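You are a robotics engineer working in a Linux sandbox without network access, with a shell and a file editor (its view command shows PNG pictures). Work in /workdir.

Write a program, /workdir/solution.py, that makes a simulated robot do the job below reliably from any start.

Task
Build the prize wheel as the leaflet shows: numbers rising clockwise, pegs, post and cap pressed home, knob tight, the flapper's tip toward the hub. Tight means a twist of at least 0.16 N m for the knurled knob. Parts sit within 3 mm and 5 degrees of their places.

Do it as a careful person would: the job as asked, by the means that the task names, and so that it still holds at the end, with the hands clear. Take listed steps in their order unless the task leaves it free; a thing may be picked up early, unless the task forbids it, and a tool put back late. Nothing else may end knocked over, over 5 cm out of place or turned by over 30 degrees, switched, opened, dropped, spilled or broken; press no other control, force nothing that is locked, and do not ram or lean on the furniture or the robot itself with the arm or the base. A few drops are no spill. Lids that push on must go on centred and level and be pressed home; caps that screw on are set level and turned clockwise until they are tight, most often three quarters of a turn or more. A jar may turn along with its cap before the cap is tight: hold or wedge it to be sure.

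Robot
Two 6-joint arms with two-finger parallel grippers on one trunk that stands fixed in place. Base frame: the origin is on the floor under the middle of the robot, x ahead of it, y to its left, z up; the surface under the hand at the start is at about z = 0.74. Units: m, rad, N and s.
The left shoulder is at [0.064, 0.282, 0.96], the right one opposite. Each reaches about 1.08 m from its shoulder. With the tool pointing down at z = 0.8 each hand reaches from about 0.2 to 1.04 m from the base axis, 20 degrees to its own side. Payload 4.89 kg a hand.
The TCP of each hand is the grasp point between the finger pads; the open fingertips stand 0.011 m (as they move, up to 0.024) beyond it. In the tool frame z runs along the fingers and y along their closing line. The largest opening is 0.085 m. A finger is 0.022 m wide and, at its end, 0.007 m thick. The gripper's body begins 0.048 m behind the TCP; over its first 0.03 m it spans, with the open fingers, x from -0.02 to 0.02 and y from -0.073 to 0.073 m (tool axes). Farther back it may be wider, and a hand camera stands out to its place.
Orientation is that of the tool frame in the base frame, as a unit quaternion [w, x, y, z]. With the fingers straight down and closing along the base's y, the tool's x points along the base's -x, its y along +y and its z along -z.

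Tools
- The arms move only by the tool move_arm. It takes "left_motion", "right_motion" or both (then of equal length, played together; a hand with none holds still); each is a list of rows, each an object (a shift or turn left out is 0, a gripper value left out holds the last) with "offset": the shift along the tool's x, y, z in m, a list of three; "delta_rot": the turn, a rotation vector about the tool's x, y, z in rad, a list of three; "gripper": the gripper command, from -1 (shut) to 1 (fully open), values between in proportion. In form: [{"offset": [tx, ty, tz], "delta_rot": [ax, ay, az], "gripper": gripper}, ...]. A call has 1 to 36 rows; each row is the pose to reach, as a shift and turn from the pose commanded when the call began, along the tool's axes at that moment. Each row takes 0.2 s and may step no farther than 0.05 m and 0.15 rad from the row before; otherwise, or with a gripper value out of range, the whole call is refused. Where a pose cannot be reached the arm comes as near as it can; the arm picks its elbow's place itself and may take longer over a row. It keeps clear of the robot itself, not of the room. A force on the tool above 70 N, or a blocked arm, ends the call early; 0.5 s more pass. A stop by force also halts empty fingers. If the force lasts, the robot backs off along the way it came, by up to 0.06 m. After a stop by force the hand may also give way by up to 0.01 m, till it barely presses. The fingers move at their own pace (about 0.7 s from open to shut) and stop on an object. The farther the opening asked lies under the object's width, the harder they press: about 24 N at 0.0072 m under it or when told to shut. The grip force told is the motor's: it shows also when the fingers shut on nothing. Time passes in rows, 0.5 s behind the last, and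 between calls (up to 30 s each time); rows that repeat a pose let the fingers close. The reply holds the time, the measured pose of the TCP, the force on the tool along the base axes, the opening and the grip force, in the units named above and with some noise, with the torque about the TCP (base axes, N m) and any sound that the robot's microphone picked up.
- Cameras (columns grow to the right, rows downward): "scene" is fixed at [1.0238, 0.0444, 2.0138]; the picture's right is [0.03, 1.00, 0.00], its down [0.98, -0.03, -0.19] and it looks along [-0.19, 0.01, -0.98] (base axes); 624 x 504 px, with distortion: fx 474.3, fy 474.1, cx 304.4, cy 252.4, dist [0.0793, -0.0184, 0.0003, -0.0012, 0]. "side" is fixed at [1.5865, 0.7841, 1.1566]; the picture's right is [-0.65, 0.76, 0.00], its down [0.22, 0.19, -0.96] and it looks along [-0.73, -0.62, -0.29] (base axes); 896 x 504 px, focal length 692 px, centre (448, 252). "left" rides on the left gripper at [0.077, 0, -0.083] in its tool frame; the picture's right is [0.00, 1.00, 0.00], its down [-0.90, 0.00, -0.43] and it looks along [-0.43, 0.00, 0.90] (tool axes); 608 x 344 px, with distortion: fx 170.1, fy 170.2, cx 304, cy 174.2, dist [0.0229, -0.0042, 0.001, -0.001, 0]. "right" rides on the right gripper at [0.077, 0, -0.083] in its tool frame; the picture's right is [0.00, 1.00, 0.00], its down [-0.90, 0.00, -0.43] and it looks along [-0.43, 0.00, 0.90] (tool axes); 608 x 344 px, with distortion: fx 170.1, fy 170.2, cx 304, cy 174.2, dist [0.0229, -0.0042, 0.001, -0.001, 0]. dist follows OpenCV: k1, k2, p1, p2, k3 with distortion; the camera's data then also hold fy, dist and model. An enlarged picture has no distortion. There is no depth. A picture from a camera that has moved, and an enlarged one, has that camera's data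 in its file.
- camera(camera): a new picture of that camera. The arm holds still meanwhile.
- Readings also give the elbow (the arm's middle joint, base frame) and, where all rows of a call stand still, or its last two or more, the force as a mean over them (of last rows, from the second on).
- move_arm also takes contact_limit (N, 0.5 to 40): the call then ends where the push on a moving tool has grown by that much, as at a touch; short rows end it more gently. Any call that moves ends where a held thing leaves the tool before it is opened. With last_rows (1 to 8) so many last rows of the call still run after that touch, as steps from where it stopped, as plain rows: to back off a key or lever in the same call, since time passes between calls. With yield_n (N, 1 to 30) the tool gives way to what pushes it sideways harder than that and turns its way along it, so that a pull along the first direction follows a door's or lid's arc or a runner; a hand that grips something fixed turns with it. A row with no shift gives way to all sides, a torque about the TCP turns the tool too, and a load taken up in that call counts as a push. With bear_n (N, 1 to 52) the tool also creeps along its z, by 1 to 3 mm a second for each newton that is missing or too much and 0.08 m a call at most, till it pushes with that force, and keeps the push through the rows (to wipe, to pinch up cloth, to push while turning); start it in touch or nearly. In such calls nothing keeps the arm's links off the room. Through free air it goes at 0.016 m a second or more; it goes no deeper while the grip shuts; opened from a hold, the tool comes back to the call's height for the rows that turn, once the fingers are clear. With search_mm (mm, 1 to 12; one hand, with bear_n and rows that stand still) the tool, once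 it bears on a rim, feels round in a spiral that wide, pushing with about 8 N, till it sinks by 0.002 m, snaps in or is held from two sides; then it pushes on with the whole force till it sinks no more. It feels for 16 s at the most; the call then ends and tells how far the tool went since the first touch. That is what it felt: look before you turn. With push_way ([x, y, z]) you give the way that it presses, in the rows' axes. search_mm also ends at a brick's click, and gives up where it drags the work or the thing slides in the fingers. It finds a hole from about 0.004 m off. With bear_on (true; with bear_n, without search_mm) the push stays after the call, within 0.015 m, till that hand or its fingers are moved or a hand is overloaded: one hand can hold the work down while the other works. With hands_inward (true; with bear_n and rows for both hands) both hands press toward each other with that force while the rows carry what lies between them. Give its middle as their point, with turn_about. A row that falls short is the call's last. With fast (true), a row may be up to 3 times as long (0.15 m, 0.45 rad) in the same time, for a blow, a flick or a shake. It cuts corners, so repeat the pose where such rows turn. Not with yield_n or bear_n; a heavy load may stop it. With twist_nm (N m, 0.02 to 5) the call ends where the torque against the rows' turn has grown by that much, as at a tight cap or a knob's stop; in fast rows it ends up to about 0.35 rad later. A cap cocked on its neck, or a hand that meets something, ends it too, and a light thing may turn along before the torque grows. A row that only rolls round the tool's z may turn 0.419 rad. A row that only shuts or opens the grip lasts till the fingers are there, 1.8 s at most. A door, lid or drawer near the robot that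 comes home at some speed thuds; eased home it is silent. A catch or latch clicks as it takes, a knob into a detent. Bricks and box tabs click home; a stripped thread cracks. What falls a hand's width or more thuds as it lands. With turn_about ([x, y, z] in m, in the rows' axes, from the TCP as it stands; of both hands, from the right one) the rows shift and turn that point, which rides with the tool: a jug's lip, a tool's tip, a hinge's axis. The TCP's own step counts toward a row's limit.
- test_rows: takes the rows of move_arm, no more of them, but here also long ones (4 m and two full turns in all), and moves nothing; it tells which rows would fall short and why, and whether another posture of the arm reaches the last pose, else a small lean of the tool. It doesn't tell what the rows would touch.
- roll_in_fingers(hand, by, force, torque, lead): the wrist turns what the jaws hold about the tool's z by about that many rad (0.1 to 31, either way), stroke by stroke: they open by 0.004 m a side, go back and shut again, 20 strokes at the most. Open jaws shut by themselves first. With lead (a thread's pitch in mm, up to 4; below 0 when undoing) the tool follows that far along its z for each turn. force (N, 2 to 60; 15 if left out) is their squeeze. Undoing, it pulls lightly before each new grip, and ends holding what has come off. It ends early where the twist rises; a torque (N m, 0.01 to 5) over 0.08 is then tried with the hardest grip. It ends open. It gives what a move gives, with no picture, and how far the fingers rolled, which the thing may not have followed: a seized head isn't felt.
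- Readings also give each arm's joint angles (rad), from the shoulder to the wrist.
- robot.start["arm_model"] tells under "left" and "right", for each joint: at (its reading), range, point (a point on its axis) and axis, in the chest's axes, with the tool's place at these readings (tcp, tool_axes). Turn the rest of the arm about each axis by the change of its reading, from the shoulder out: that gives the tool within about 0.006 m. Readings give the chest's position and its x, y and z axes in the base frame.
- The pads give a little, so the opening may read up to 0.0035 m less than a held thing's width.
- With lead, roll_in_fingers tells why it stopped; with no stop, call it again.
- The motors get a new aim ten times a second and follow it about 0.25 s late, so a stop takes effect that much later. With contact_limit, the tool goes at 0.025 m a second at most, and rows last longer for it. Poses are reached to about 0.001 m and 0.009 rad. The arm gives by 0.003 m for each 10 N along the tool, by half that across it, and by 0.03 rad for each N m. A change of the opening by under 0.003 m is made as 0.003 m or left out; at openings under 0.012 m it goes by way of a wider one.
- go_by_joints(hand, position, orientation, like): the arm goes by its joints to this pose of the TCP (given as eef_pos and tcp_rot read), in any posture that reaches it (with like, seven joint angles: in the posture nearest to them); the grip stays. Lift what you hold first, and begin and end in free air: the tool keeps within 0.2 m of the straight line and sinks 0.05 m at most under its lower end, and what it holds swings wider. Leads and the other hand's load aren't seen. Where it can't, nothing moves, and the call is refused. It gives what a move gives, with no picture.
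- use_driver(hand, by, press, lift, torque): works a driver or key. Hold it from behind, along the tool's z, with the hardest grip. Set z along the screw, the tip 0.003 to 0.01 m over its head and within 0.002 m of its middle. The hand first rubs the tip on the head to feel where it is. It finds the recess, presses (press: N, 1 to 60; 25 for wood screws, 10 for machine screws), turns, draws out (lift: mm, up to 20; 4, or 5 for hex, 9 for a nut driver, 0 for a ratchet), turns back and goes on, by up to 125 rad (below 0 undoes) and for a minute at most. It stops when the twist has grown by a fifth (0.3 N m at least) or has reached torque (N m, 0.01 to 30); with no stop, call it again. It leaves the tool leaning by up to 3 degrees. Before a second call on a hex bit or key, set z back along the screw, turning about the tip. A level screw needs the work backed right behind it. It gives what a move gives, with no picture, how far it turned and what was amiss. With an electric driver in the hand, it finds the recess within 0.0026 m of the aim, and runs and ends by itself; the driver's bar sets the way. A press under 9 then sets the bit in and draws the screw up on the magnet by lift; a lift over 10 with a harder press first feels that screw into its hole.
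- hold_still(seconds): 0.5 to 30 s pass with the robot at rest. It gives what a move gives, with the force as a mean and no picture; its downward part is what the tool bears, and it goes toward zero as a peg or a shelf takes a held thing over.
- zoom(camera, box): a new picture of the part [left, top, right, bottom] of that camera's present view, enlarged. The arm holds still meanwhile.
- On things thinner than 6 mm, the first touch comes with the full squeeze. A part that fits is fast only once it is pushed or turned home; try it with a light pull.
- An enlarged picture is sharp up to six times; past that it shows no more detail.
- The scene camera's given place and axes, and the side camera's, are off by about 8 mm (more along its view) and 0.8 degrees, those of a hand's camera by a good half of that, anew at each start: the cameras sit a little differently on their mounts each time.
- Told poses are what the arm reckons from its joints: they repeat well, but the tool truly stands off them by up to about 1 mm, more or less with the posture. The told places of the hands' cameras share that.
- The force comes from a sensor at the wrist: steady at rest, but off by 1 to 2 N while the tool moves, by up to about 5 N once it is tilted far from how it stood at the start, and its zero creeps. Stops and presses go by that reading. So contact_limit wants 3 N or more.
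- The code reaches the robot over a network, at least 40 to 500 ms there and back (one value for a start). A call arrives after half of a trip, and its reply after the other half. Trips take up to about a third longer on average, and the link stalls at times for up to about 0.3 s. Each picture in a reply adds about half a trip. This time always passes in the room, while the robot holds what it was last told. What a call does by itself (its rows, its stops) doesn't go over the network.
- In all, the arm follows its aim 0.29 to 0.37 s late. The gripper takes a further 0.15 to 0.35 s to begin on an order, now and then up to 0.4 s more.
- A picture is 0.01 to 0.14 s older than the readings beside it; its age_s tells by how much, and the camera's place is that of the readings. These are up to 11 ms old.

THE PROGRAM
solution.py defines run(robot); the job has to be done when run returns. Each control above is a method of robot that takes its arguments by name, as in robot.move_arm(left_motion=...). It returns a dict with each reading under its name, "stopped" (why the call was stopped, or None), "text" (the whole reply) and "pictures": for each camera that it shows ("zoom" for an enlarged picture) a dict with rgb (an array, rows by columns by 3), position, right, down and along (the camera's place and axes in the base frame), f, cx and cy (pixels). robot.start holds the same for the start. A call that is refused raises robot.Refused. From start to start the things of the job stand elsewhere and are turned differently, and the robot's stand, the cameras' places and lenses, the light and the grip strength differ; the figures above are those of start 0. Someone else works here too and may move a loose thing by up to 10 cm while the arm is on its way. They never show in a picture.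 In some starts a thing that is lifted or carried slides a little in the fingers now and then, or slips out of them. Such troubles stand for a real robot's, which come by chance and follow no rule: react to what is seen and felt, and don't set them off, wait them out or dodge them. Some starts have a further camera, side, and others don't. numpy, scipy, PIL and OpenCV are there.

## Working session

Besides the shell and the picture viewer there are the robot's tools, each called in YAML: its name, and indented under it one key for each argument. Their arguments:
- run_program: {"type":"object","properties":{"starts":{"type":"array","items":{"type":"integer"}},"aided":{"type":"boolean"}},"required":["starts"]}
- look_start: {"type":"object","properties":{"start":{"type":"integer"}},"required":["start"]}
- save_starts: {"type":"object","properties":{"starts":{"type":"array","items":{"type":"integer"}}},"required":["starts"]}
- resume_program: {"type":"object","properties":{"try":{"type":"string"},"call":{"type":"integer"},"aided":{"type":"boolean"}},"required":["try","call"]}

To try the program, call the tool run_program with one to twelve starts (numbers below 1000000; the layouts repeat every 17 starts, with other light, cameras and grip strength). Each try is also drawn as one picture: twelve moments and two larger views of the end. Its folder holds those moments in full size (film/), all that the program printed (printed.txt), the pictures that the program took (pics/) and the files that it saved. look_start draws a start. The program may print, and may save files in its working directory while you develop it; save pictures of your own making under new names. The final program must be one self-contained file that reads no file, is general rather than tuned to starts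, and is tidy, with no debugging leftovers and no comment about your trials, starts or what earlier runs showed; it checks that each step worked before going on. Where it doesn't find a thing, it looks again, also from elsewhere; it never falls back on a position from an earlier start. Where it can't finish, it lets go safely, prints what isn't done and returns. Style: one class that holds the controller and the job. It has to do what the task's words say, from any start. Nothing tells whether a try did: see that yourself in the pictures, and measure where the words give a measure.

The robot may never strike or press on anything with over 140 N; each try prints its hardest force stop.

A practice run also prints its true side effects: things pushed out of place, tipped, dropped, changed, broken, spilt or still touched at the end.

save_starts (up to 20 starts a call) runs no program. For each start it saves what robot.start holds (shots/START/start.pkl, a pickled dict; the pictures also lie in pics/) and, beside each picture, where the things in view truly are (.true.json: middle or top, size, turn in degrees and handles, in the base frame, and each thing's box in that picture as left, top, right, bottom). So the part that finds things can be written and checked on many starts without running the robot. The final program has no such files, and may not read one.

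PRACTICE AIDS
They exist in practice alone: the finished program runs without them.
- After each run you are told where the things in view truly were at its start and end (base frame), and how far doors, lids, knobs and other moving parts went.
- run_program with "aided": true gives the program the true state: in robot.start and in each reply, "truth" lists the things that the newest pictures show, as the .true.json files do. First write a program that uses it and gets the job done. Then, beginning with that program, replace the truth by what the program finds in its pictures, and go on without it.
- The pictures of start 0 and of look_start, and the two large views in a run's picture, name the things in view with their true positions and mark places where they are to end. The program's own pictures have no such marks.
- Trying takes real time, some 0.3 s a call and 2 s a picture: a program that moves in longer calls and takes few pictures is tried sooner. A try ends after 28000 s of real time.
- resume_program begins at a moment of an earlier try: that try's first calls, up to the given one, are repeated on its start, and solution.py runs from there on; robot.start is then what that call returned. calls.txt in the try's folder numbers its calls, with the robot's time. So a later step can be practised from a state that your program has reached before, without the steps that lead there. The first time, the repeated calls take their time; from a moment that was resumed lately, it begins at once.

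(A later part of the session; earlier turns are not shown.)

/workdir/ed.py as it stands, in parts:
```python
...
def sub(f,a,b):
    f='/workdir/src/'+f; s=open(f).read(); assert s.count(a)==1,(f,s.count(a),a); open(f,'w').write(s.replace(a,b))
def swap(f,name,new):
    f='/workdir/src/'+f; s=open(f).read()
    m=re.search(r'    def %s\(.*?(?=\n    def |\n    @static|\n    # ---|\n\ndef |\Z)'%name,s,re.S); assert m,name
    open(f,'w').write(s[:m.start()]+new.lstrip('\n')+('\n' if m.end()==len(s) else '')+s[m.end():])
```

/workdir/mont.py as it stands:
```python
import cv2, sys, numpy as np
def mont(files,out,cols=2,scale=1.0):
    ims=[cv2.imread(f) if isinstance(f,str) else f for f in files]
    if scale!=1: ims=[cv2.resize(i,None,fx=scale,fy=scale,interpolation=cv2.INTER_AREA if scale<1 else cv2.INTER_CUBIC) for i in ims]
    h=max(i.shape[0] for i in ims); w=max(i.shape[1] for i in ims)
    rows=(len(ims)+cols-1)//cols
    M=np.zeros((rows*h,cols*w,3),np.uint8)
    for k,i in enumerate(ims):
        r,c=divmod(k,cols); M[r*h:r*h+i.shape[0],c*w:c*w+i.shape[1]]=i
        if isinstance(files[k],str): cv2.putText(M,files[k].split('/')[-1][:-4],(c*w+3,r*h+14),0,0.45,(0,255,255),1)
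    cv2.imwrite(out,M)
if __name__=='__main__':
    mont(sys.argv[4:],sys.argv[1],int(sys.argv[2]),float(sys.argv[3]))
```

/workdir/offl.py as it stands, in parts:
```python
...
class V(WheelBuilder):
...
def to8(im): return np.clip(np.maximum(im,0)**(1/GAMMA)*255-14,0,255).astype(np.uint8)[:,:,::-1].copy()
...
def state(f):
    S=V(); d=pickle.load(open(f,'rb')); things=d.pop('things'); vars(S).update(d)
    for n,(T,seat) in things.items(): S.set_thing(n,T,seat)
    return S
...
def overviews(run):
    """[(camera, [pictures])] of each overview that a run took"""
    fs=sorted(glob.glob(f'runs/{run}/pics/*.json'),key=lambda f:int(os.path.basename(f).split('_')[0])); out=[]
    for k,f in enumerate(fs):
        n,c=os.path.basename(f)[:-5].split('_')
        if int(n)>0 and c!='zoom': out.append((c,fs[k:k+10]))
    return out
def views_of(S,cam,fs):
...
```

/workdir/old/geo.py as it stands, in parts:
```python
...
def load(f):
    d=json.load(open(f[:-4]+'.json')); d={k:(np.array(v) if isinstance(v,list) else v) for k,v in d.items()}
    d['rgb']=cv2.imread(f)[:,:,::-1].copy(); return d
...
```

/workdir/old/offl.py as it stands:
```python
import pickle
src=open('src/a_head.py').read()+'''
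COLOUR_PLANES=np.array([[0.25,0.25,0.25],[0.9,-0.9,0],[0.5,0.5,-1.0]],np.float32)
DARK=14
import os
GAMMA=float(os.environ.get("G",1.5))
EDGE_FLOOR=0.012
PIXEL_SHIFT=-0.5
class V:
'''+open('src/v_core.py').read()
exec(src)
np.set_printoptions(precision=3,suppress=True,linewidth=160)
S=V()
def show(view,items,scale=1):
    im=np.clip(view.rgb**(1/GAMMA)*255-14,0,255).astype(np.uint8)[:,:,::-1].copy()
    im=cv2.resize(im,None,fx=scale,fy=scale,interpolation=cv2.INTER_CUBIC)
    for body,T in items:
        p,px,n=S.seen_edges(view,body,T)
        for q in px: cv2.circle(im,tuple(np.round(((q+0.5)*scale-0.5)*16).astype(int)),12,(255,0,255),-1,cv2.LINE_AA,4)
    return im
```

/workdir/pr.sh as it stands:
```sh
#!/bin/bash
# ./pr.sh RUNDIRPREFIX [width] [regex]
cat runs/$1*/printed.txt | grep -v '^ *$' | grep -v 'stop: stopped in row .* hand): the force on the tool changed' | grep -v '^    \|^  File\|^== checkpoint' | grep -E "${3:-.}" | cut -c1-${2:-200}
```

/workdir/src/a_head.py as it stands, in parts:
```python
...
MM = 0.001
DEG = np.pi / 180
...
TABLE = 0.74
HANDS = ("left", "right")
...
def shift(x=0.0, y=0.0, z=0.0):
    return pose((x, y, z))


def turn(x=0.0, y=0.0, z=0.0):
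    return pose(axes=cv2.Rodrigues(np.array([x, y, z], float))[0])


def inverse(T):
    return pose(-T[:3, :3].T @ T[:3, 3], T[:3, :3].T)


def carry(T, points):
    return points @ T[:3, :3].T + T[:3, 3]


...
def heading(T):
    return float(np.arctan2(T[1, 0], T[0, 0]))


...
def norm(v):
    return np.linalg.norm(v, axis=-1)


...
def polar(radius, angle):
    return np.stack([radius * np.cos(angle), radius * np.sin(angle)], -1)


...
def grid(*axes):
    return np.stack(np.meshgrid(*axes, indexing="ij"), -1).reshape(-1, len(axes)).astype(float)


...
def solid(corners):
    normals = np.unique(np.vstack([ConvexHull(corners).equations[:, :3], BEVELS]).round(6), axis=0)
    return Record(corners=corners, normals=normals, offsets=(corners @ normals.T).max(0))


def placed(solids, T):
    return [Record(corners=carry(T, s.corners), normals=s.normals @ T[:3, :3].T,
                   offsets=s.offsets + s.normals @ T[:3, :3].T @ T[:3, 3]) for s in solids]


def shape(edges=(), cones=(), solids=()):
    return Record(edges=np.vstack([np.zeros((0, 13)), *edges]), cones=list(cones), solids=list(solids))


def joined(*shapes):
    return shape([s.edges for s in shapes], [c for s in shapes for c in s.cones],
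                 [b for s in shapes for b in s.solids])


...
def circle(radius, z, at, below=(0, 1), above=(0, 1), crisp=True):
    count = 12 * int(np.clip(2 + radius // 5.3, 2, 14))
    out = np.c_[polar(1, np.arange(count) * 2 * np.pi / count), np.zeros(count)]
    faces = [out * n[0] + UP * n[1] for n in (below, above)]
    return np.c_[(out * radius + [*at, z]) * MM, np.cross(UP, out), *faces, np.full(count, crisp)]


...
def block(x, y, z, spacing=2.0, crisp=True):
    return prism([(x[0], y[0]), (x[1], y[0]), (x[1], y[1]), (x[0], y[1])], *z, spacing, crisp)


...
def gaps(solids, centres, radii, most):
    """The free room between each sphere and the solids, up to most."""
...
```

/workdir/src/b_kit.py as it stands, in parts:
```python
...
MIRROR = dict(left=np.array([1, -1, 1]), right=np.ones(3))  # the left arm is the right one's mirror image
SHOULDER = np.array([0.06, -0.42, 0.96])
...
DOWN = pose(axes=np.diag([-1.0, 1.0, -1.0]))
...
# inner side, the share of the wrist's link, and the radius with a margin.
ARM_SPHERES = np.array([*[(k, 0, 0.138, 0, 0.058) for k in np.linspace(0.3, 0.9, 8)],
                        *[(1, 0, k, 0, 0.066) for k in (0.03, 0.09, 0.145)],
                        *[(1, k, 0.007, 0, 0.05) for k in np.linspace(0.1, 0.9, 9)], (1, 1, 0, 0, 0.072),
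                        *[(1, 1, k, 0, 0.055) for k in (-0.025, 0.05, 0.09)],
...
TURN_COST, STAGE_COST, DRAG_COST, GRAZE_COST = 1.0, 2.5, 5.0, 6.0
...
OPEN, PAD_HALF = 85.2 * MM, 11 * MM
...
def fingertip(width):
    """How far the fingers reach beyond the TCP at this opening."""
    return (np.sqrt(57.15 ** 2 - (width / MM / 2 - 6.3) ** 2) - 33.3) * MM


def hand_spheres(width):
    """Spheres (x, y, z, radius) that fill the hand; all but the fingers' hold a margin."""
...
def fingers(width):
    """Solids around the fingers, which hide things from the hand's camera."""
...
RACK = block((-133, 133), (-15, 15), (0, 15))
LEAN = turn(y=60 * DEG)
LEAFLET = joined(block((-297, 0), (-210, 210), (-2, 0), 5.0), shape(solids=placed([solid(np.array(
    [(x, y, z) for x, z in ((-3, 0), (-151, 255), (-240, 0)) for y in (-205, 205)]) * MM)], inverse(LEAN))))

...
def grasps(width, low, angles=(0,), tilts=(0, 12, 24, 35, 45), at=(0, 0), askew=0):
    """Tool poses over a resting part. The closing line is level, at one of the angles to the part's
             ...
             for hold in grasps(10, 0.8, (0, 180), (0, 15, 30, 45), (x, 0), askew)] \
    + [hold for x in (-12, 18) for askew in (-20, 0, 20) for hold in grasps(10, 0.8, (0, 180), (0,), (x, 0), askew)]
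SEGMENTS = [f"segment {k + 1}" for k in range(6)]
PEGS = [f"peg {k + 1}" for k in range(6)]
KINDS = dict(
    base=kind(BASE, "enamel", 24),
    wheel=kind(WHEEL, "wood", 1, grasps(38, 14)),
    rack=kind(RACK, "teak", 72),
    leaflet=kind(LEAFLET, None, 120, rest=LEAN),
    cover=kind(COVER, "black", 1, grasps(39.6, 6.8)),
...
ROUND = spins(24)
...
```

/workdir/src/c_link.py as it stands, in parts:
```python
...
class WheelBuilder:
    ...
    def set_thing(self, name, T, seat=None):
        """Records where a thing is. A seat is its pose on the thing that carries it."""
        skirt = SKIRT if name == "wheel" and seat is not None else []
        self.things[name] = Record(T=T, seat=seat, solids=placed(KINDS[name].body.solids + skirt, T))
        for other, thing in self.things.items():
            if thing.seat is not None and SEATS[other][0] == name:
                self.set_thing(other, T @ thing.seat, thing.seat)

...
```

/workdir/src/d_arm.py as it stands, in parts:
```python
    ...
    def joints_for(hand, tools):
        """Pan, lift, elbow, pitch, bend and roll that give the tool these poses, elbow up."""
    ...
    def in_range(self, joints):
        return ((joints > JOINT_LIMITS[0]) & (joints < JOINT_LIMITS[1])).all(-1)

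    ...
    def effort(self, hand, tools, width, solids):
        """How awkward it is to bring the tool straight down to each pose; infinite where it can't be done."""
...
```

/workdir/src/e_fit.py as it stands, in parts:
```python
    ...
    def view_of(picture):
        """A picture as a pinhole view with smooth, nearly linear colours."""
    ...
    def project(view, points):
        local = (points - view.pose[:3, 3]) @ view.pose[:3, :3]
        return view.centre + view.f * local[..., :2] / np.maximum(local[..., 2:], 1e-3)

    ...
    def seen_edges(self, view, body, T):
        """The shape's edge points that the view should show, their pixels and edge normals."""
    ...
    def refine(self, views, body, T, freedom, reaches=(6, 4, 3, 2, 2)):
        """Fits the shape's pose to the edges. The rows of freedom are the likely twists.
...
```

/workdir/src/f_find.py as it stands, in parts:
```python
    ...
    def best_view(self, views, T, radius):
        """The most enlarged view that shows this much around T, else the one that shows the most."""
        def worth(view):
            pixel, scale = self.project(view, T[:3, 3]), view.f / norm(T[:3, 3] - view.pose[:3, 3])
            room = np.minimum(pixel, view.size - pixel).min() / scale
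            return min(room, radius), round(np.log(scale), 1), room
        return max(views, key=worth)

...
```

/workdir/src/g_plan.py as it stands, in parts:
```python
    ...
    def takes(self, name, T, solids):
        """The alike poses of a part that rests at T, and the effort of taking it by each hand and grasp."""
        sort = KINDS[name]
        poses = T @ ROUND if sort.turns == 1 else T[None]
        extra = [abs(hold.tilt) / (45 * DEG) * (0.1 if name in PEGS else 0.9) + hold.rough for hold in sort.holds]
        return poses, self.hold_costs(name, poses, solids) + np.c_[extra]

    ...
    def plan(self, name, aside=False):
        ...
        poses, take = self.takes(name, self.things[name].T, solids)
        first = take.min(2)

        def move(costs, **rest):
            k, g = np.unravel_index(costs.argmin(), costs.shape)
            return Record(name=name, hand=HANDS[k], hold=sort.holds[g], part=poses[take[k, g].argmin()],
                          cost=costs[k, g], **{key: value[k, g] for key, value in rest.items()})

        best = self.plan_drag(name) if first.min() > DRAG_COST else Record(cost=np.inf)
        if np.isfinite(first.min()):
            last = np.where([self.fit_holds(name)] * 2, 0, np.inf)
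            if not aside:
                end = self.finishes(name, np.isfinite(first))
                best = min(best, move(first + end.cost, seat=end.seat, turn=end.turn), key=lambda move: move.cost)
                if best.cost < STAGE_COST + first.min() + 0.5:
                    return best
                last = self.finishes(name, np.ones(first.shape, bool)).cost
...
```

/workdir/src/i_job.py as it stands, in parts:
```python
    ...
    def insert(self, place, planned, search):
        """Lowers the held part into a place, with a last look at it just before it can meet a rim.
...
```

View /workdir/runs/027_start26/film.png

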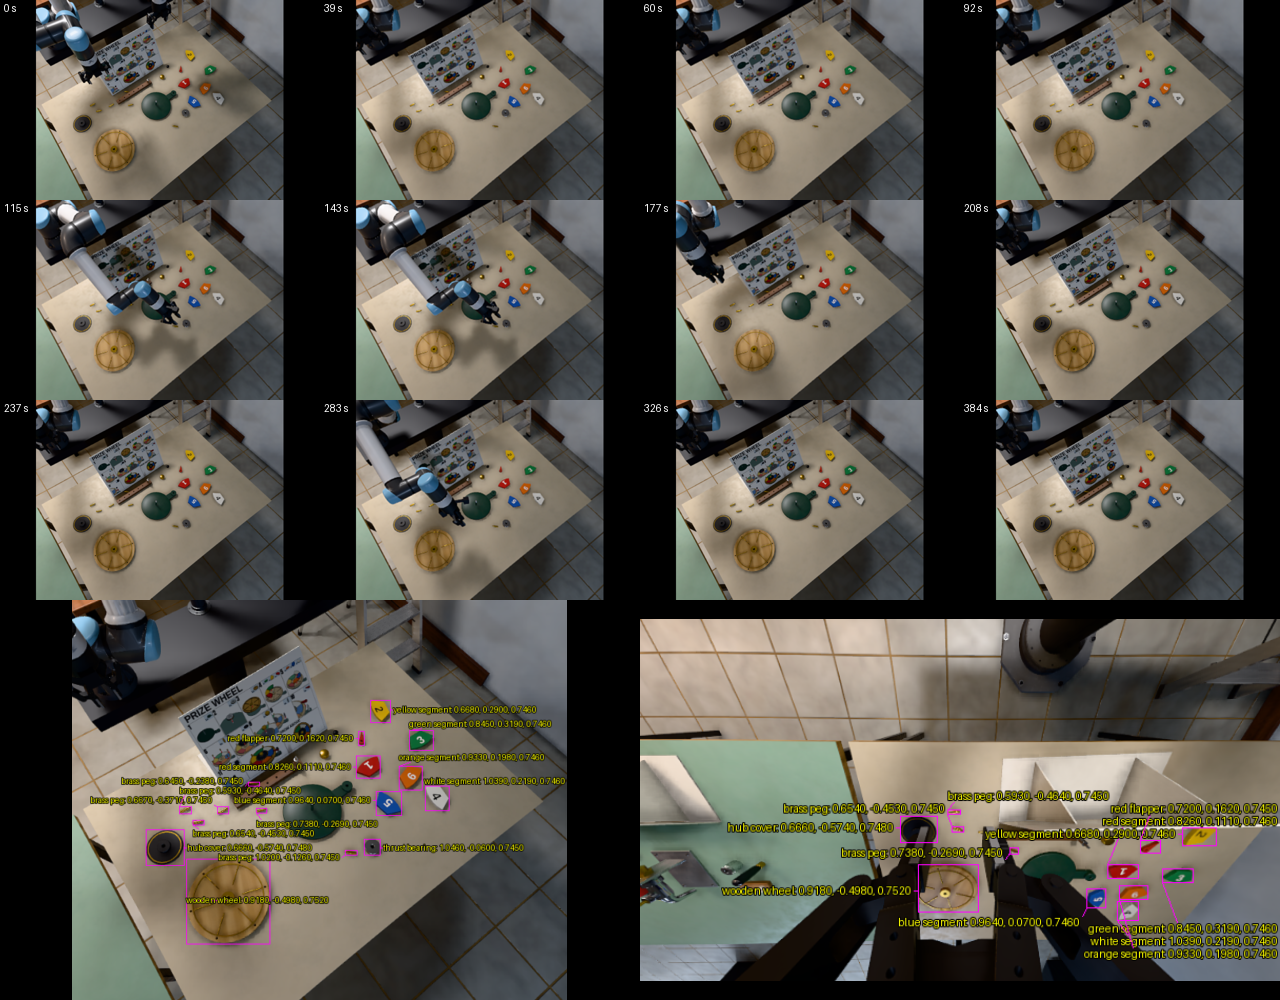

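```bash
cd /workdir; cat > view/g2.py <<'E'
import sys; sys.path.insert(0,'/workdir')
from offl import *
S=state('runs/027_start26/state0064.pkl')
ims=[]
for f in ('runs/027_start26/pics/000_side','runs/027_start26/pics/000_right'):
    d=json.load(open(f+'.json')); d['rgb']=cv2.imread(f+'.png')[:,:,::-1]
    v=S.view_of(d)
    if 'right' in f: v.pose=v.told@S.trim['right']
    im=to8(v.rgb); z=3
    im=cv2.resize(im,None,fx=z,fy=z,interpolation=cv2.INTER_CUBIC)
    for n in ('leaflet','base','wheel','rack'):
        for p in S.seen_edges(v,KINDS[n].body,S.things[n].T)[1][::2]: cv2.circle(im,(int((p[0]+.5)*z),int((p[1]+.5)*z)),1,(255,0,255),-1)
    c=S.project(v,carry(S.things['leaflet'].T,np.array([-0.15,0,0])))*z
    x,y=np.int32(np.clip(c-(500,350),0,np.array(im.shape[1::-1])-(1000,700)))
    ims.append(im[y:y+700,x:x+1000])
cv2.imwrite('view/a.jpg',np.vstack(ims))
E
python3 view/g2.py
```

```text
(no output)
```

View /workdir/view/a.jpg

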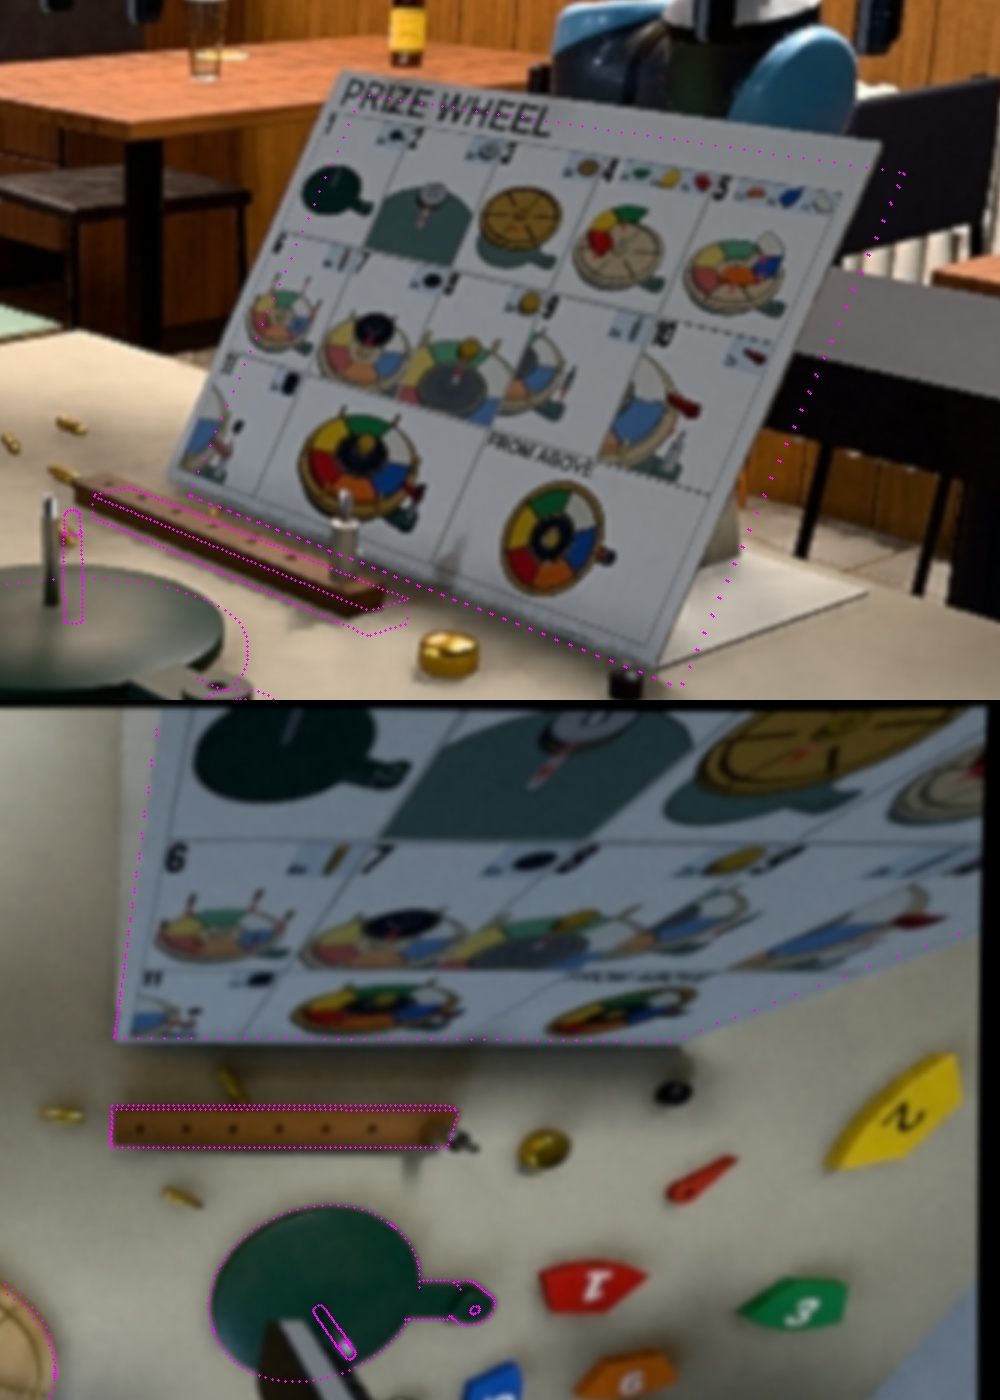

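```bash
cd /workdir; cat > view/g3.py <<'E'
import sys; sys.path.insert(0,'/workdir')
from offl import *
for run in ('027_start25','027_start26','027_start27','027_start28'):
    S=state(sorted(glob.glob(f'runs/{run}/state*.pkl'))[1])
    vs=[]
    def load(f,cam):
        d=json.load(open(f+'.json')); d['rgb']=cv2.imread(f+'.png')[:,:,::-1]
        v=S.view_of(d); v.pose=v.told@S.trim[cam]
        if cam in HANDS: v.arms=placed(fingers(OPEN),v.told@inverse(S.mount[cam]))
        return v
    for cam in HANDS: vs.append(load(f'runs/{run}/pics/000_{cam}',cam))
    cam,fs=overviews(run)[1]
    sv=views_of(S,cam,fs); T=S.things['leaflet'].T
    vs+=[sv[0],S.best_view(sv,T@shift(-.15),0.2)]
    sd=json.load(open(f'runs/{run}/pics/000_side.json')) if os.path.exists(f'runs/{run}/pics/000_side.json') else None
    res=[]
    for L in (291,294,297,300,303,306,310):
        body=block((-L,0),(-210,210),(-2,0),5.0)
        F,sup=S.refine(vs,body,T,np.diag([0.01,0.01,0.01,0.01,0.03,0.02]),(20,14,10,8,6,4,3,2))
        res.append((sup,L,F))
    print(run,[round(r[0],2) for r in res])
    sup,L,F=max(res,key=lambda r:r[0])
    print(L,'foot',F[:3,3],'was',T[:3,3],'lean',np.arccos(F[2,2])/DEG,'top',carry(F,np.array([-L*MM,0,0])),'was',carry(T,np.array([-.297,0,0])))
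E
python3 view/g3.py
```

```text
027_start25 [0.87, 0.87, 0.96, 0.98, 0.99, 0.99, 0.98]
306 foot [ 0.512 -0.119  0.742] was [ 0.506 -0.115  0.74 ] lean 61.099076906244456 top [ 0.364 -0.119  1.01 ] was [ 0.358 -0.119  0.997]
027_start26 [0.87, 0.88, 0.86, 0.97, 0.95, 0.95, 0.97]
310 foot [ 0.612 -0.12   0.74 ] was [ 0.609 -0.12   0.74 ] lean 61.37170334898176 top [ 0.463 -0.12   1.012] was [ 0.461 -0.12   0.997]
027_start27 [0.81, 0.86, 0.89, 0.94, 0.93, 0.9, 0.86]
300 foot [ 0.564 -0.019  0.747] was [ 0.56  -0.018  0.74 ] lean 59.96198673572705 top [ 0.414 -0.019  1.006] was [ 0.412 -0.018  0.997]
027_start28 [0.78, 0.82, 0.84, 0.84, 0.84, 0.85, 0.88]
310 foot [ 0.628 -0.118  0.741] was [ 0.625 -0.118  0.74 ] lean 61.04856358874735 top [ 0.478 -0.125  1.012] was [ 0.477 -0.125  0.997]
```

```bash
cd /workdir; cat > view/p1.py <<'E'
import sys; sys.path.insert(0,'/workdir')
from ed import *
sub('src/b_kit.py','''ARM_SPHERES = np.array([*[(k, 0, 0.138, 0, 0.058) for k in np.linspace(0.3, 0.9, 8)],
                        *[(1, 0, k, 0, 0.066) for k in (0.03, 0.09, 0.145)],
                        *[(1, k, 0.007, 0, 0.05) for k in np.linspace(0.1, 0.9, 9)], (1, 1, 0, 0, 0.072),''',
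'''ARM_SPHERES = np.array([*[(k, 0, 0.138, 0, 0.068) for k in np.linspace(0.3, 0.9, 8)],
                        *[(1, 0, k, 0, 0.072) for k in (0.01, 0.055, 0.1, 0.145)],
                        *[(1, k, 0.007, 0, 0.056 - 0.006 * k) for k in np.linspace(0.1, 0.9, 9)], (1, 1, 0, 0, 0.072),''')
sub('src/b_kit.py','''LEAN = turn(y=60 * DEG)
LEAFLET = joined(block((-297, 0), (-210, 210), (-2, 0), 5.0), shape(solids=placed([solid(np.array(
    [(x, y, z) for x, z in ((-3, 0), (-151, 255), (-240, 0)) for y in (-205, 205)]) * MM)], inverse(LEAN))))''',
'''LEAN = turn(y=61 * DEG)
LEAFLET = joined(block((-308, 0), (-210, 210), (-2, 0), 5.0), shape(solids=placed([solid(np.array(
    [(x, y, z) for x, z in ((-3, 0), (-151, 267), (-243, 0)) for y in (-205, 205)]) * MM)], inverse(LEAN))))''')
sub('src/b_kit.py','''    + [hold for x in (-12, 18) for askew in (-20, 0, 20) for hold in grasps(10, 0.8, (0, 180), (0,), (x, 0), askew)]''',
'''    + [hold for x in (-12, 18) for askew in (-20, 0, 20) for hold in grasps(10, 0.8, (0, 180), (0,), (x, 0), askew)] \\
    + [hold for x in (-8, 13) for askew in (-20, 0, 20) for hold in grasps(10, 0.8, (0, 180), (36,), (x, 0), askew)]''')
swap('src/g_plan.py','plan_drag','''    def drag_tips(self, name):
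        """Poses of the shut hand with its fingertips on a part's top, and how ill each suits a pull."""
        corners = carry(self.things[name].T, KINDS[name].corners)
        face = corners[corners[:, 2] > corners[:, 2].max() - 0.5 * MM]
        middle, height = (face.min(0) + face.max(0)) / 2, face[0, 2] - TABLE
        outward = face[np.unique((face[:, :2] @ polar(1, np.arange(8) * 45 * DEG).T).argmax(0))] - middle
        offsets = np.vstack([np.zeros(3), 0.65 * outward if KINDS[name].radius > 2 * height else np.zeros((0, 3))])
        tips = [(shift(*middle + offset) @ ROUND @ DOWN @ turn(y=tilt) @ shift(PAD_HALF * np.sign(tilt), 0, -fingertip(0)),
                 np.full(len(ROUND), 40 * norm(offset) + 0.3 * abs(tilt)))
                for offset in offsets for tilt in np.outer((-1, 1), (0, 25, 36, 47, 56)).ravel()[1:] * DEG]
        return map(np.concatenate, zip(*tips))

    def plan_drag(self, name):
        """How a fingertip can pull a part over the table to where a hand can take it, or nearer to that.
        A peg would roll, so it is only pulled along its length."""
        sort, T, solids = KINDS[name], self.things[name].T, self.solids([name])
        tips, demerits = self.drag_tips(name)
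        options = [(cost, hand, k) for hand in HANDS for cost, k in
                   sorted(zip(self.effort(hand, tips, 0, solids) + demerits, range(len(tips))))[:6] if np.isfinite(cost)]
        rim = carry(T, sort.body.edges[::len(sort.body.edges) // 40 + 1, :3])
        angles = heading(T @ inverse(sort.rest)) + np.arange(0, 360, 180 if name in PEGS else 15) * DEG
        best = Record(cost=np.inf)
        for length, angle in grid((0.025, 0.045, 0.07, 0.1, 0.14, 0.18), angles) if options else ():
            steps = np.array([shift(*polar(share * length, angle)) for share in np.linspace(0, 1, 13)[1:]])
            there = steps[-1] @ T
            swept = np.vstack([carry(step, rim) for step in steps])
            room = gaps(solids, swept, np.zeros(len(swept)), 12 * MM).reshape(len(steps), -1).min(1)
            inside = (there[:2, 3] > self.table[0] + 0.06).all() and (there[:2, 3] < self.table[1] - 0.06).all()
            if not inside or (room < np.minimum(room[0], 6 * MM)).any() or room[0] < 0:
                continue
            far = min(norm(there[:2, 3] - (SHOULDER * MIRROR[hand])[:2]) for hand in HANDS)
            cost = DRAG_COST + 6 * length + min(self.takes(name, there, solids)[1].min(), 20 * max(far, 0.8))
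            for start, hand, k in options:
                if cost + start < best.cost:
                    total = cost + max(start, self.effort(hand, steps[2::3] @ tips[k], 0, solids).max())
                    if total < best.cost:
                        best = Record(name=name, hand=hand, tool=tips[k], step=steps[-1], cost=total)
        return best
''')
E
cat ed.py; python3 view/p1.py
python3 - <<'E'
import sys; sys.path.insert(0,'/workdir')
import os; os.chdir('/workdir')
from offl import *
for s in range(17):
    G=pickle.load(open(f'survey/layout{s}.pkl','rb'))
    T=G['leaflet']
    if abs(np.arccos(T[2,2])/DEG-60)<0.3:
        G['leaflet']=T@turn(y=-60*DEG)@shift(3*MM)@LEAN
    pickle.dump(G,open(f'survey/layout{s}.pkl','wb'))
E
(python3 t_plan.py 0 1 2 3 4 5 6 7 8 > view/o1.txt &  python3 t_plan.py 9 10 11 12 13 14 15 16 > view/o2.txt; wait); cat view/o1.txt view/o2.txt
```

```text
import re
def sub(f,a,b):
    f='/workdir/src/'+f; s=open(f).read(); assert s.count(a)==1,(f,s.count(a),a); open(f,'w').write(s.replace(a,b))
def swap(f,name,new):
    f='/workdir/src/'+f; s=open(f).read()
    m=re.search(r'    def %s\(.*?(?=\n    def |\n    @static|\n    # ---|\n\ndef |\Z)'%name,s,re.S); assert m,name
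    open(f,'w').write(s[:m.start()]+new.lstrip('\n')+('\n' if m.end()==len(s) else '')+s[m.end():])
0 9s EARLY peg3:R+0/2.5>(0.56,0.17) peg2:L+25/2.5T30 peg1:R+0/2.8>(0.62,-0.46) peg5:R-20/3.9>(0.62,-0.38)
1 13s peg1:R+0/2.6>(0.59,0.23) peg4:L+0/2.7>(0.40,-0.05) peg5:L+0/2.7>(0.31,-0.10) peg6:R+0/2.8>(0.29,0.12)
2 14s EARLY peg4:R+0/2.5>(0.61,-0.55) peg2:L+0/2.7>(0.61,0.30) peg1:R+20/2.8>(0.59,-0.59) peg5:R+0/3.7>(0.61,0.15) peg3:R+0/2.8>(0.63,-0.42)
3 10s peg2:L-15~/3.9>(0.57,0.36) peg3:L+15~/3.8>(0.53,0.22)
4 11s EARLY peg5:L+35/2.8>(0.61,0.24) peg4:R+0/2.8>(0.55,-0.46) peg3:R+0/3.7>(0.63,0.11) peg2:R+35/3.0>(0.60,-0.58)
5 9s EARLY peg2:R+0/2.5>(0.58,-0.28) EARLY peg4:R+0/2.5>(0.68,-0.28) EARLY peg6:L-20/2.6>(0.64,-0.23) peg6:R+25/1.8T60 peg1:R+0/2.7>(0.56,0.17) peg5:R-15/2.7>(0.60,0.30)
6 4s seg5:L-12/1.5T60 seg6:LDRAG(-0.14,-0.04)/5.9 peg4:L+25/3.1T-30 peg1:R+20/2.9>(0.59,-0.62)
7 3s EARLY peg3:R-40/2.8>(0.73,-0.41) EARLY peg6:R+0/2.5>(0.67,0.08) seg2:LDRAG(-0.14,-0.04)/5.9 seg6:LDRAG(-0.14,0.04)/6.1 peg6:L+25/2.2T90
8 3s seg6:L-24/1.7T90 peg1:L+25/2.1T-60 peg5:R-45/3.4>(0.66,-0.46)
9 8s EARLY peg3:R+45~/4.7>(0.66,-0.00) seg4:L-35/1.9T-90 seg5:L-24/1.7T-60 peg1:R+0/3.8>(0.60,0.26) peg4:R+15~/3.7>(0.70,-0.42)
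10 11s peg5:L+0/2.7>(0.63,0.42) peg1:R+0/2.8>(0.67,-0.36) peg2:L-40/3.1>(0.68,0.22) peg4:R+15~/4.8>(0.63,0.19)
11 12s EARLY knob:RDRAG(-0.03,-0.03)/6.6 EARLY knob:R-24/3.0>(0.68,-0.64) seg3:LDRAG(-0.09,0.05)/5.7 seg3:L+0/1.6T150 seg5:L-12/1.6T150 peg3:R+0/2.8>(0.50,-0.59) peg4:R+0/3.8>(0.64,0.21) peg2:R-20/3.0>(0.56,-0.64) flar:LDRAG(-0.03,0.03)/5.3
12 8s EARLY peg6:R+0/2.5>(0.54,0.08) peg4:R+25/1.6 peg2:L+0/2.8>(0.54,0.14) peg1:R+0/3.8>(0.54,0.14)
13 5s EARLY peg5:R+0/2.5>(0.56,0.09) EARLY peg6:R+0/2.5>(0.54,0.15) peg1:L+35/1.6T60
14 6s EARLY peg5:R-20/2.6>(0.68,0.01) seg6:L-24/1.7T-30 peg1:R+25/1.5 peg2:R+20/3.8>(0.59,0.09)
15 7s seg5:LDRAG(-0.14,0.04)/6.0 seg6:LDRAG(-0.13,0.13)/6.7 seg6:R-35/2.0 peg3:R+35/1.9T60 peg5:L+0/2.6>(0.60,0.27)
16 9s EARLY seg6:R+0/2.5>(0.62,0.06) EARLY peg2:L+0/2.5>(0.66,0.28) EARLY peg6:R+0/2.5>(0.66,-0.61) peg5:R+25/1.9T60 peg1:R+0/2.7>(0.56,0.09)Traceback (most recent call last):
  File "/workdir/view/p1.py", line 3, in <module>
    sub('src/b_kit.py','''ARM_SPHERES = np.array([*[(k, 0, 0.138, 0, 0.058) for k in np.linspace(0.3, 0.9, 8)],
    ~~~^^^^^^^^^^^^^^^^^^^^^^^^^^^^^^^^^^^^^^^^^^^^^^^^^^^^^^^^^^^^^^^^^^^^^^^^^^^^^^^^^^^^^^^^^^^^^^^^^^^^^^^^
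                            *[(1, 0, k, 0, 0.066) for k in (0.03, 0.09, 0.145)],
                            ^^^^^^^^^^^^^^^^^^^^^^^^^^^^^^^^^^^^^^^^^^^^^^^^^^^^
    ...<2 lines>...
                            *[(1, 0, k, 0, 0.072) for k in (0.01, 0.055, 0.1, 0.145)],
                            ^^^^^^^^^^^^^^^^^^^^^^^^^^^^^^^^^^^^^^^^^^^^^^^^^^^^^^^^^^
                            *[(1, k, 0.007, 0, 0.056 - 0.006 * k) for k in np.linspace(0.1, 0.9, 9)], (1, 1, 0, 0, 0.072),''')
                            ^^^^^^^^^^^^^^^^^^^^^^^^^^^^^^^^^^^^^^^^^^^^^^^^^^^^^^^^^^^^^^^^^^^^^^^^^^^^^^^^^^^^^^^^^^^^^^^^^^
  File "/workdir/ed.py", line 3, in sub
    f='/workdir/src/'+f; s=open(f).read(); assert s.count(a)==1,(f,s.count(a),a); open(f,'w').write(s.replace(a,b))
                           ~~~~^^^
FileNotFoundError: [Errno 2] No such file or directory: '/workdir/src/src/b_kit.py'
```

```bash
cd /workdir; sed -i "s#'src/#'#" view/p1.py; python3 view/p1.py
python3 - <<'E'
import sys; sys.path.insert(0,'/workdir')
import os; os.chdir('/workdir')
from offl import *
for s in range(17):
    G=pickle.load(open(f'survey/layout{s}.pkl','rb'))
    T=G['leaflet']
    if abs(np.arccos(T[2,2])/DEG-60)<0.3:
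        G['leaflet']=T@turn(y=-60*DEG)@LEAN
    pickle.dump(G,open(f'survey/layout{s}.pkl','wb'))
E
(python3 t_plan.py 0 1 2 3 4 5 6 7 8 > view/o1.txt &  python3 t_plan.py 9 10 11 12 13 14 15 16 > view/o2.txt; wait); cat view/o1.txt view/o2.txt
```

```text
0 9s EARLY peg2:L+0/2.5>(0.64,0.27) EARLY peg3:R+0/2.5>(0.56,0.17) peg5:R+0/2.8>(0.54,0.26) peg1:L+0/3.8>(0.62,0.46)
1 13s peg1:R+0/2.6>(0.59,0.23) peg4:L+0/2.7>(0.40,-0.05) peg5:L+0/2.7>(0.31,-0.10) peg6:R+0/2.8>(0.29,0.12)
2 15s EARLY peg4:R+0/2.5>(0.61,-0.55) peg6:R+25/1.9 peg2:L+0/2.6>(0.61,0.30) peg5:R+0/2.7>(0.61,0.15) peg3:L+0/3.8>(0.61,0.15) peg1:R+20/2.7>(0.59,-0.59)
3 11s peg2:L-15~/3.9>(0.57,0.36) peg3:L+15~/4.0>(0.53,0.22)
4 14s EARLY peg5:L+35/2.8>(0.61,0.24) peg4:R+0/2.8>(0.55,-0.46) peg3:R+0/3.7>(0.63,0.11) peg2:R+35/3.0>(0.60,-0.58)
5 7s EARLY peg2:R-15/2.6>(0.66,-0.26) EARLY peg4:R+0/2.5>(0.58,-0.28) EARLY peg6:L-20/2.6>(0.62,-0.21) peg1:R+0/2.9>(0.56,0.24) peg5:R-15/3.8>(0.60,0.29)
6 5s seg5:L-12/1.5T60 seg6:LDRAG(-0.14,-0.02)/6.1 peg4:L+0/3.8>(0.59,0.19) peg1:R+20/2.8>(0.59,-0.62)
7 3s EARLY peg3:R-40/3.4>(0.73,-0.41) EARLY peg6:R+0/2.5>(0.67,0.08) seg2:LDRAG(-0.14,-0.02)/6.1 seg6:LDRAG(-0.14,0.03)/6.3 peg5:L+35/1.6T60
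8 3s seg6:L-24/1.7T90 peg1:L+25/2.5T-60 peg5:R-45/3.5>(0.66,-0.46)
9 6s seg4:L-35/1.9T-120 seg5:L-24/1.6T-30 peg1:R+0/3.0>(0.64,-0.02) peg4:R+15~/4.8>(0.56,0.18) NONE-peg 3(1.01,-0.14)
10 12s seg2:R+24/2.2 peg6:L+25/1.7 peg5:L+0/2.7>(0.63,0.42) peg1:R+0/2.8>(0.67,-0.36) peg2:L-40/3.1>(0.68,0.22) peg4:R+15~/4.8>(0.63,0.19)
11 10s seg3:LDRAG(-0.08,0.05)/5.9 seg3:L+0/1.6T150 seg5:L-12/1.6T150 peg3:R+0/2.8>(0.58,-0.63) peg4:R+0/3.8>(0.68,0.05) peg2:R-20/3.0>(0.58,-0.64) NONE-knob(1.01,-0.09) flar:LDRAG(-0.03,0.03)/5.4
12 9s EARLY peg6:R+0/2.5>(0.54,0.08) peg4:R+25/1.6 peg2:L+0/2.8>(0.64,0.20) peg1:R-20/3.9>(0.54,0.14)
13 6s EARLY peg5:R+0/2.5>(0.56,0.09) EARLY peg6:R+0/2.5>(0.54,0.15) peg1:L+35/1.6T60
14 7s EARLY peg5:R-35/2.7>(0.67,-0.32) seg6:L-24/1.7T-30 peg2:R+20/2.9>(0.59,0.09) peg1:R+25/3.2T-120
15 7s seg5:LDRAG(-0.13,0.04)/6.2 seg6:LDRAG(-0.14,-0.03)/6.7 peg3:R+35/1.9T60 peg5:L+0/2.6>(0.60,0.27)
16 10s EARLY seg6:R-12/2.8>(0.62,0.06) EARLY peg2:L+0/2.5>(0.66,0.28) EARLY peg6:R+0/2.5>(0.66,-0.61) peg5:R+25/1.9T60 peg1:R+0/2.7>(0.56,0.09)
```

```bash
cd /workdir; cat > view/g4.py <<'E'
import sys; sys.path.insert(0,'/workdir')
from offl import *
def setup(s):
    S=V()
    G=pickle.load(open(f'survey/layout{s}.pkl','rb'))
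    for n,T in G.items(): S.set_thing(n,T)
    b=G['base'][:2,3]; S.table=np.array([[b[0]-0.42,b[1]-0.58],[b[0]+0.4,b[1]+0.6]])
    return S
def report(S,name,tools,width,label):
    for hand in HANDS:
        J=S.joints_for(hand,tools); ok=S.in_range(J)
        if not ok.any(): print(label,hand,'out of range'); continue
        sp=hand_spheres(width); r=S.room(hand,tools[ok],sp,S.solids([name]),0.05)*1000
        n=len(sp)
        m=np.minimum(r[:,:n].min(1)-0.8,r[:,n:].min(1)+3)
        for k in np.argsort(-m)[:3]:
            print(label,hand,np.flatnonzero(ok)[k],'margin %.1f'%m[k],'hand',r[k,:n].argmin(),'%.1f'%r[k,:n].min(),'arm',r[k,n:].argmin(),'%.1f'%r[k,n:].min(),J[ok][k],tools[ok][k][:3,3])
if __name__=='__main__':
  for s,name in ((9,'peg 3'),(11,'knob')):
    S=setup(s); T=S.things[name].T; print(s,name,T[:3,3],S.things['leaflet'].T[:3,3],S.things['base'].T[:3,3])
    poses=T@ROUND if KINDS[name].turns==1 else T[None]
    report(S,name,np.vstack([poses@h.tool for h in KINDS[name].holds]),KINDS[name].holds[0].span+6*MM,'take')
    tips,_=S.drag_tips(name)
    report(S,name,tips,0,'drag')
E
python3 view/g4.py
```

```text
9 peg 3 [ 1.007 -0.139  0.745] [ 0.609 -0.116  0.74 ] [ 0.84 -0.14  0.74]
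take left out of range
take right 221 margin -3.7 hand 36 35.9 arm 9 -6.7 [ 0.11   1.286  0.744 -0.601  1.375  2.866] [ 1.01  -0.133  0.767]
take right 218 margin -3.7 hand 41 16.0 arm 9 -6.7 [ 0.11   1.286  0.744 -0.601  1.375 -0.276] [ 1.01  -0.133  0.767]
take right 52 margin -7.8 hand 41 -4.1 arm 10 -10.8 [ 0.086  1.297  0.826 -0.738  1.272 -0.313] [ 1.011 -0.132  0.765]
drag left out of range
drag right 266 margin -1.2 hand 41 -0.3 arm 10 -4.2 [ 0.08   1.279  0.865 -0.769  1.252 -0.313] [ 1.008 -0.133  0.774]
drag right 398 margin -1.2 hand 82 34.1 arm 10 -4.2 [ 0.08   1.279  0.865 -0.769  1.252  2.828] [ 1.008 -0.133  0.774]
drag right 241 margin -1.6 hand 41 16.0 arm 8 -4.6 [ 0.144  1.282  0.734 -0.625  1.502 -0.095] [ 1.012 -0.13   0.775]
11 knob [ 1.015 -0.085  0.74 ] [ 0.629 -0.113  0.74 ] [ 0.841 -0.138  0.74 ]
take left out of range
take right 2 margin -9.9 hand 41 -5.1 arm 12 -12.9 [ 0.135  1.319  0.772 -0.745  1.294 -0.288] [ 1.007 -0.09   0.768]
take right 206 margin -9.9 hand 82 30.4 arm 12 -12.9 [ 0.135  1.319  0.772 -0.745  1.294  2.854] [ 1.007 -0.09   0.768]
take right 182 margin -14.9 hand 36 39.6 arm 12 -17.9 [ 0.151  1.336  0.619 -0.576  1.356  2.825] [ 1.01  -0.088  0.769]
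drag left 94 margin -1.7 hand 83 -0.9 arm 11 -3.0 [ 0.322  1.598  0.275 -0.968  1.404 -0.114] [ 1.003 -0.079  0.779]
drag right 50 margin -6.1 hand 41 3.5 arm 13 -9.1 [ 0.133  1.298  0.806 -0.781  1.289 -0.274] [ 1.006 -0.09   0.781]
drag right 182 margin -6.1 hand 82 39.9 arm 13 -9.1 [ 0.133  1.298  0.806 -0.781  1.289  2.868] [ 1.006 -0.09   0.781]
drag right 158 margin -7.3 hand 0 50.0 arm 12 -10.3 [ 0.151  1.311  0.644 -0.595  1.355  2.835] [ 1.01  -0.088  0.782]
```

```bash
cd /workdir; cat > view/g5.py <<'E'
import sys; sys.path.insert(0,'/workdir')
from offl import *
for run in ('027_start26','027_start28'):
    S=state(sorted(glob.glob(f'runs/{run}/state*.pkl'))[1])
    T=S.things['leaflet'].T@turn(y=-60*DEG)@shift(3*MM)@LEAN
    for cam,fs in overviews(run)[1:]:
        if cam!='scene': continue
        sv=views_of(S,cam,fs)
        F,sup=S.refine(sv,block((-308,0),(-210,210),(-2,0),5.0),T,np.diag([0.01,0.01,0.0,0.0,0.0,0.03]),(14,10,8,6,4,3,2))
        print(run,os.path.basename(fs[0]),'%.2f'%sup,F[:3,3]*1000,heading(F@inverse(LEAN))/DEG)
E
python3 view/g5.py; ./pr.sh 027_start28 170 'knob|Setback' | head -40; cat runs/027_start26/calls.txt | sed -n 66,72p | cut -c1-300
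```

```text
027_start26 040_scene.json 0.98 [ 611.408 -120.832  740.046] 0.012564055649695951
027_start26 064_scene.json 0.98 [ 611.406 -120.825  740.046] 0.017558504573142925
027_start26 086_scene.json 0.98 [ 614.73  -120.047  740.046] 0.40405136694958543
027_start26 107_scene.json 0.98 [ 616.981 -119.647  740.046] 0.7824056021787161
027_start26 128_scene.json 0.98 [ 618.408 -119.357  740.046] 0.9196788686577267
027_start26 149_scene.json 0.98 [ 619.333 -119.38   740.046] 1.1230418629812298
027_start26 170_scene.json 0.98 [ 620.237 -119.345  740.046] 1.3219521938332324
027_start26 191_scene.json 0.98 [ 620.939 -119.358  740.046] 1.4875219846118863
027_start26 211_scene.json 0.98 [ 621.539 -119.314  740.046] 1.622850837774775
027_start26 231_scene.json 0.98 [ 622.046 -119.318  740.046] 1.7525923163791406
027_start26 251_scene.json 0.98 [ 622.669 -119.34   740.046] 1.9051735198229198
027_start28 041_scene.json 0.87 [ 626.749 -119.009  740.057] 2.3243760878904713
027_start28 064_scene.json 0.87 [ 626.751 -119.008  740.057] 2.325287877047398
027_start28 106_scene.json 0.83 [ 623.553 -118.538  740.057] 1.6075958311793768
027_start28 127_scene.json 0.88 [ 627.552 -117.28   740.057] 0.10596757720192033
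027_start28 148_scene.json 0.90 [ 632.452 -109.176  740.057] -0.47230836301277707
027_start28 169_scene.json 0.94 [ 635.675 -105.466  740.057] -0.6694024426627962
027_start28 190_scene.json 0.92 [ 637.297 -104.171  740.057] -0.8711686393612345
027_start28 210_scene.json 0.65 [ 638.864 -110.159  740.057] -1.1560718422417042
Setback: the fingers missed the bearing.
[77 148s] plan knob right  tilt 45 w33 cost 4.7 turn 0 [ 0.67 -0.64]
[81 162s] locate knob 1 (1013.4 -87.8 -0.6 h0.0 t0.0) v007
Setback: the fingers met something at the knob.
Setback: the right hand fell short.
[98 178s] plan knob right  tilt 45 w33 cost 4.8 turn 0 [ 0.59 -0.64]
[101 199s] locate knob 1 (1013.5 -87.7 -0.6 h0.0 t0.0) v008
Setback: the fingers met something at the knob.
Setback: the right hand fell short.
[117 213s] plan knob right  tilt 45 w33 cost 6.1 turn 0 [ 0.67 -0.64]
[120 235s] locate knob 1 (1013.5 -87.7 -0.6 h0.0 t0.0) v009
Setback: the fingers met something at the knob.
[136 249s] plan knob right  tilt 45 w33 cost 6.9 turn 0 [ 0.65 -0.4 ]
[139 270s] locate knob 1 (1013.2 -87.6 -0.5 h0.0 t0.0) v010
Setback: the fingers met something at the knob.
[155 284s] plan knob right  tilt 45 w33 cost 6.7 turn 0 [ 0.67 -0.64]
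[158 306s] locate knob 1 (1013.3 -87.5 -0.6 h0.0 t0.0) v011
Setback: the fingers met something at the knob.
[174 319s] plan knob right  tilt 45 w33 cost 5.8 turn 0 [ 0.65 -0.4 ]
[177 341s] locate knob 1 (1013.5 -87.8 -0.6 h0.0 t0.0) v012
Setback: the fingers met something at the knob.
[193 354s] plan knob right  tilt 45 w33 cost 7.2 turn 0 [ 0.59 -0.64]
[196 375s] locate knob 1 (1013.3 -87.6 -0.6 h0.0 t0.0) v013
[203 393s] laid knob -0.4543
[668 1266s] plan knob right  tilt 0 w33 cost 0.0 turn 0 
[670 1272s] locate knob 0.9756 (587.1 -637.1 -0.2 h-30.0 t0.0) v150
[678 1288s] load knob 0.9122 (839.8 -142.5 93.5 h14.7 t0.2) v152 [ 0.29 -0.99 -0.9   0.2  -1.34 -0.18]
[679 1290s] down knob 9.308 [0.  0.4 2.4] [-0.02 -0.02  9.31  0.15 -5.08  0.85]
[683 1294s] inspect knob 0.9634 (840.2 -141.2 80.3 h89.7 t0.5) v154 [ 0.04 -0.31  8.29 -9.13 -2.9   0.  ]
[686 1298s] inspect knob 0.9625 (840.1 -140.8 80.8 h89.7 t0.1) v156 [ 0.36 -0.15  8.74  0.6   1.55 -0.  ]
[697 1480s] inspect knob 0.9241 (839.9 -141.2 73.1 h89.7 t0.5) v158 [ 0.01  0.04  1.07  4.72  6.97 -0.  ]
[699 1485s] touched knob [ 0.08 -0.09  3.94  0.51 -1.93 -1.93] [ 1.1 -0.5  1.6]
[701 1488s] pressed knob 6 True [ 0.08 -0.09  3.84 -1.42 -2.45 -1.93] [-0.2 -1.   6.3]
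[706 1493s] inspect knob 0.9157 (840.1 -141.1 73.0 h89.7 t0.4) v160 [ 0.12 -0.16  0.92 -7.25  0.45 -0.  ]
66 110.0 s move_arm
67 110.0 s zoom
68 111.4 s move_arm
69 112.9 s move_arm
70 115.0 s move_arm
71 119.3 s move_arm
72 121.6 s move_arm
```

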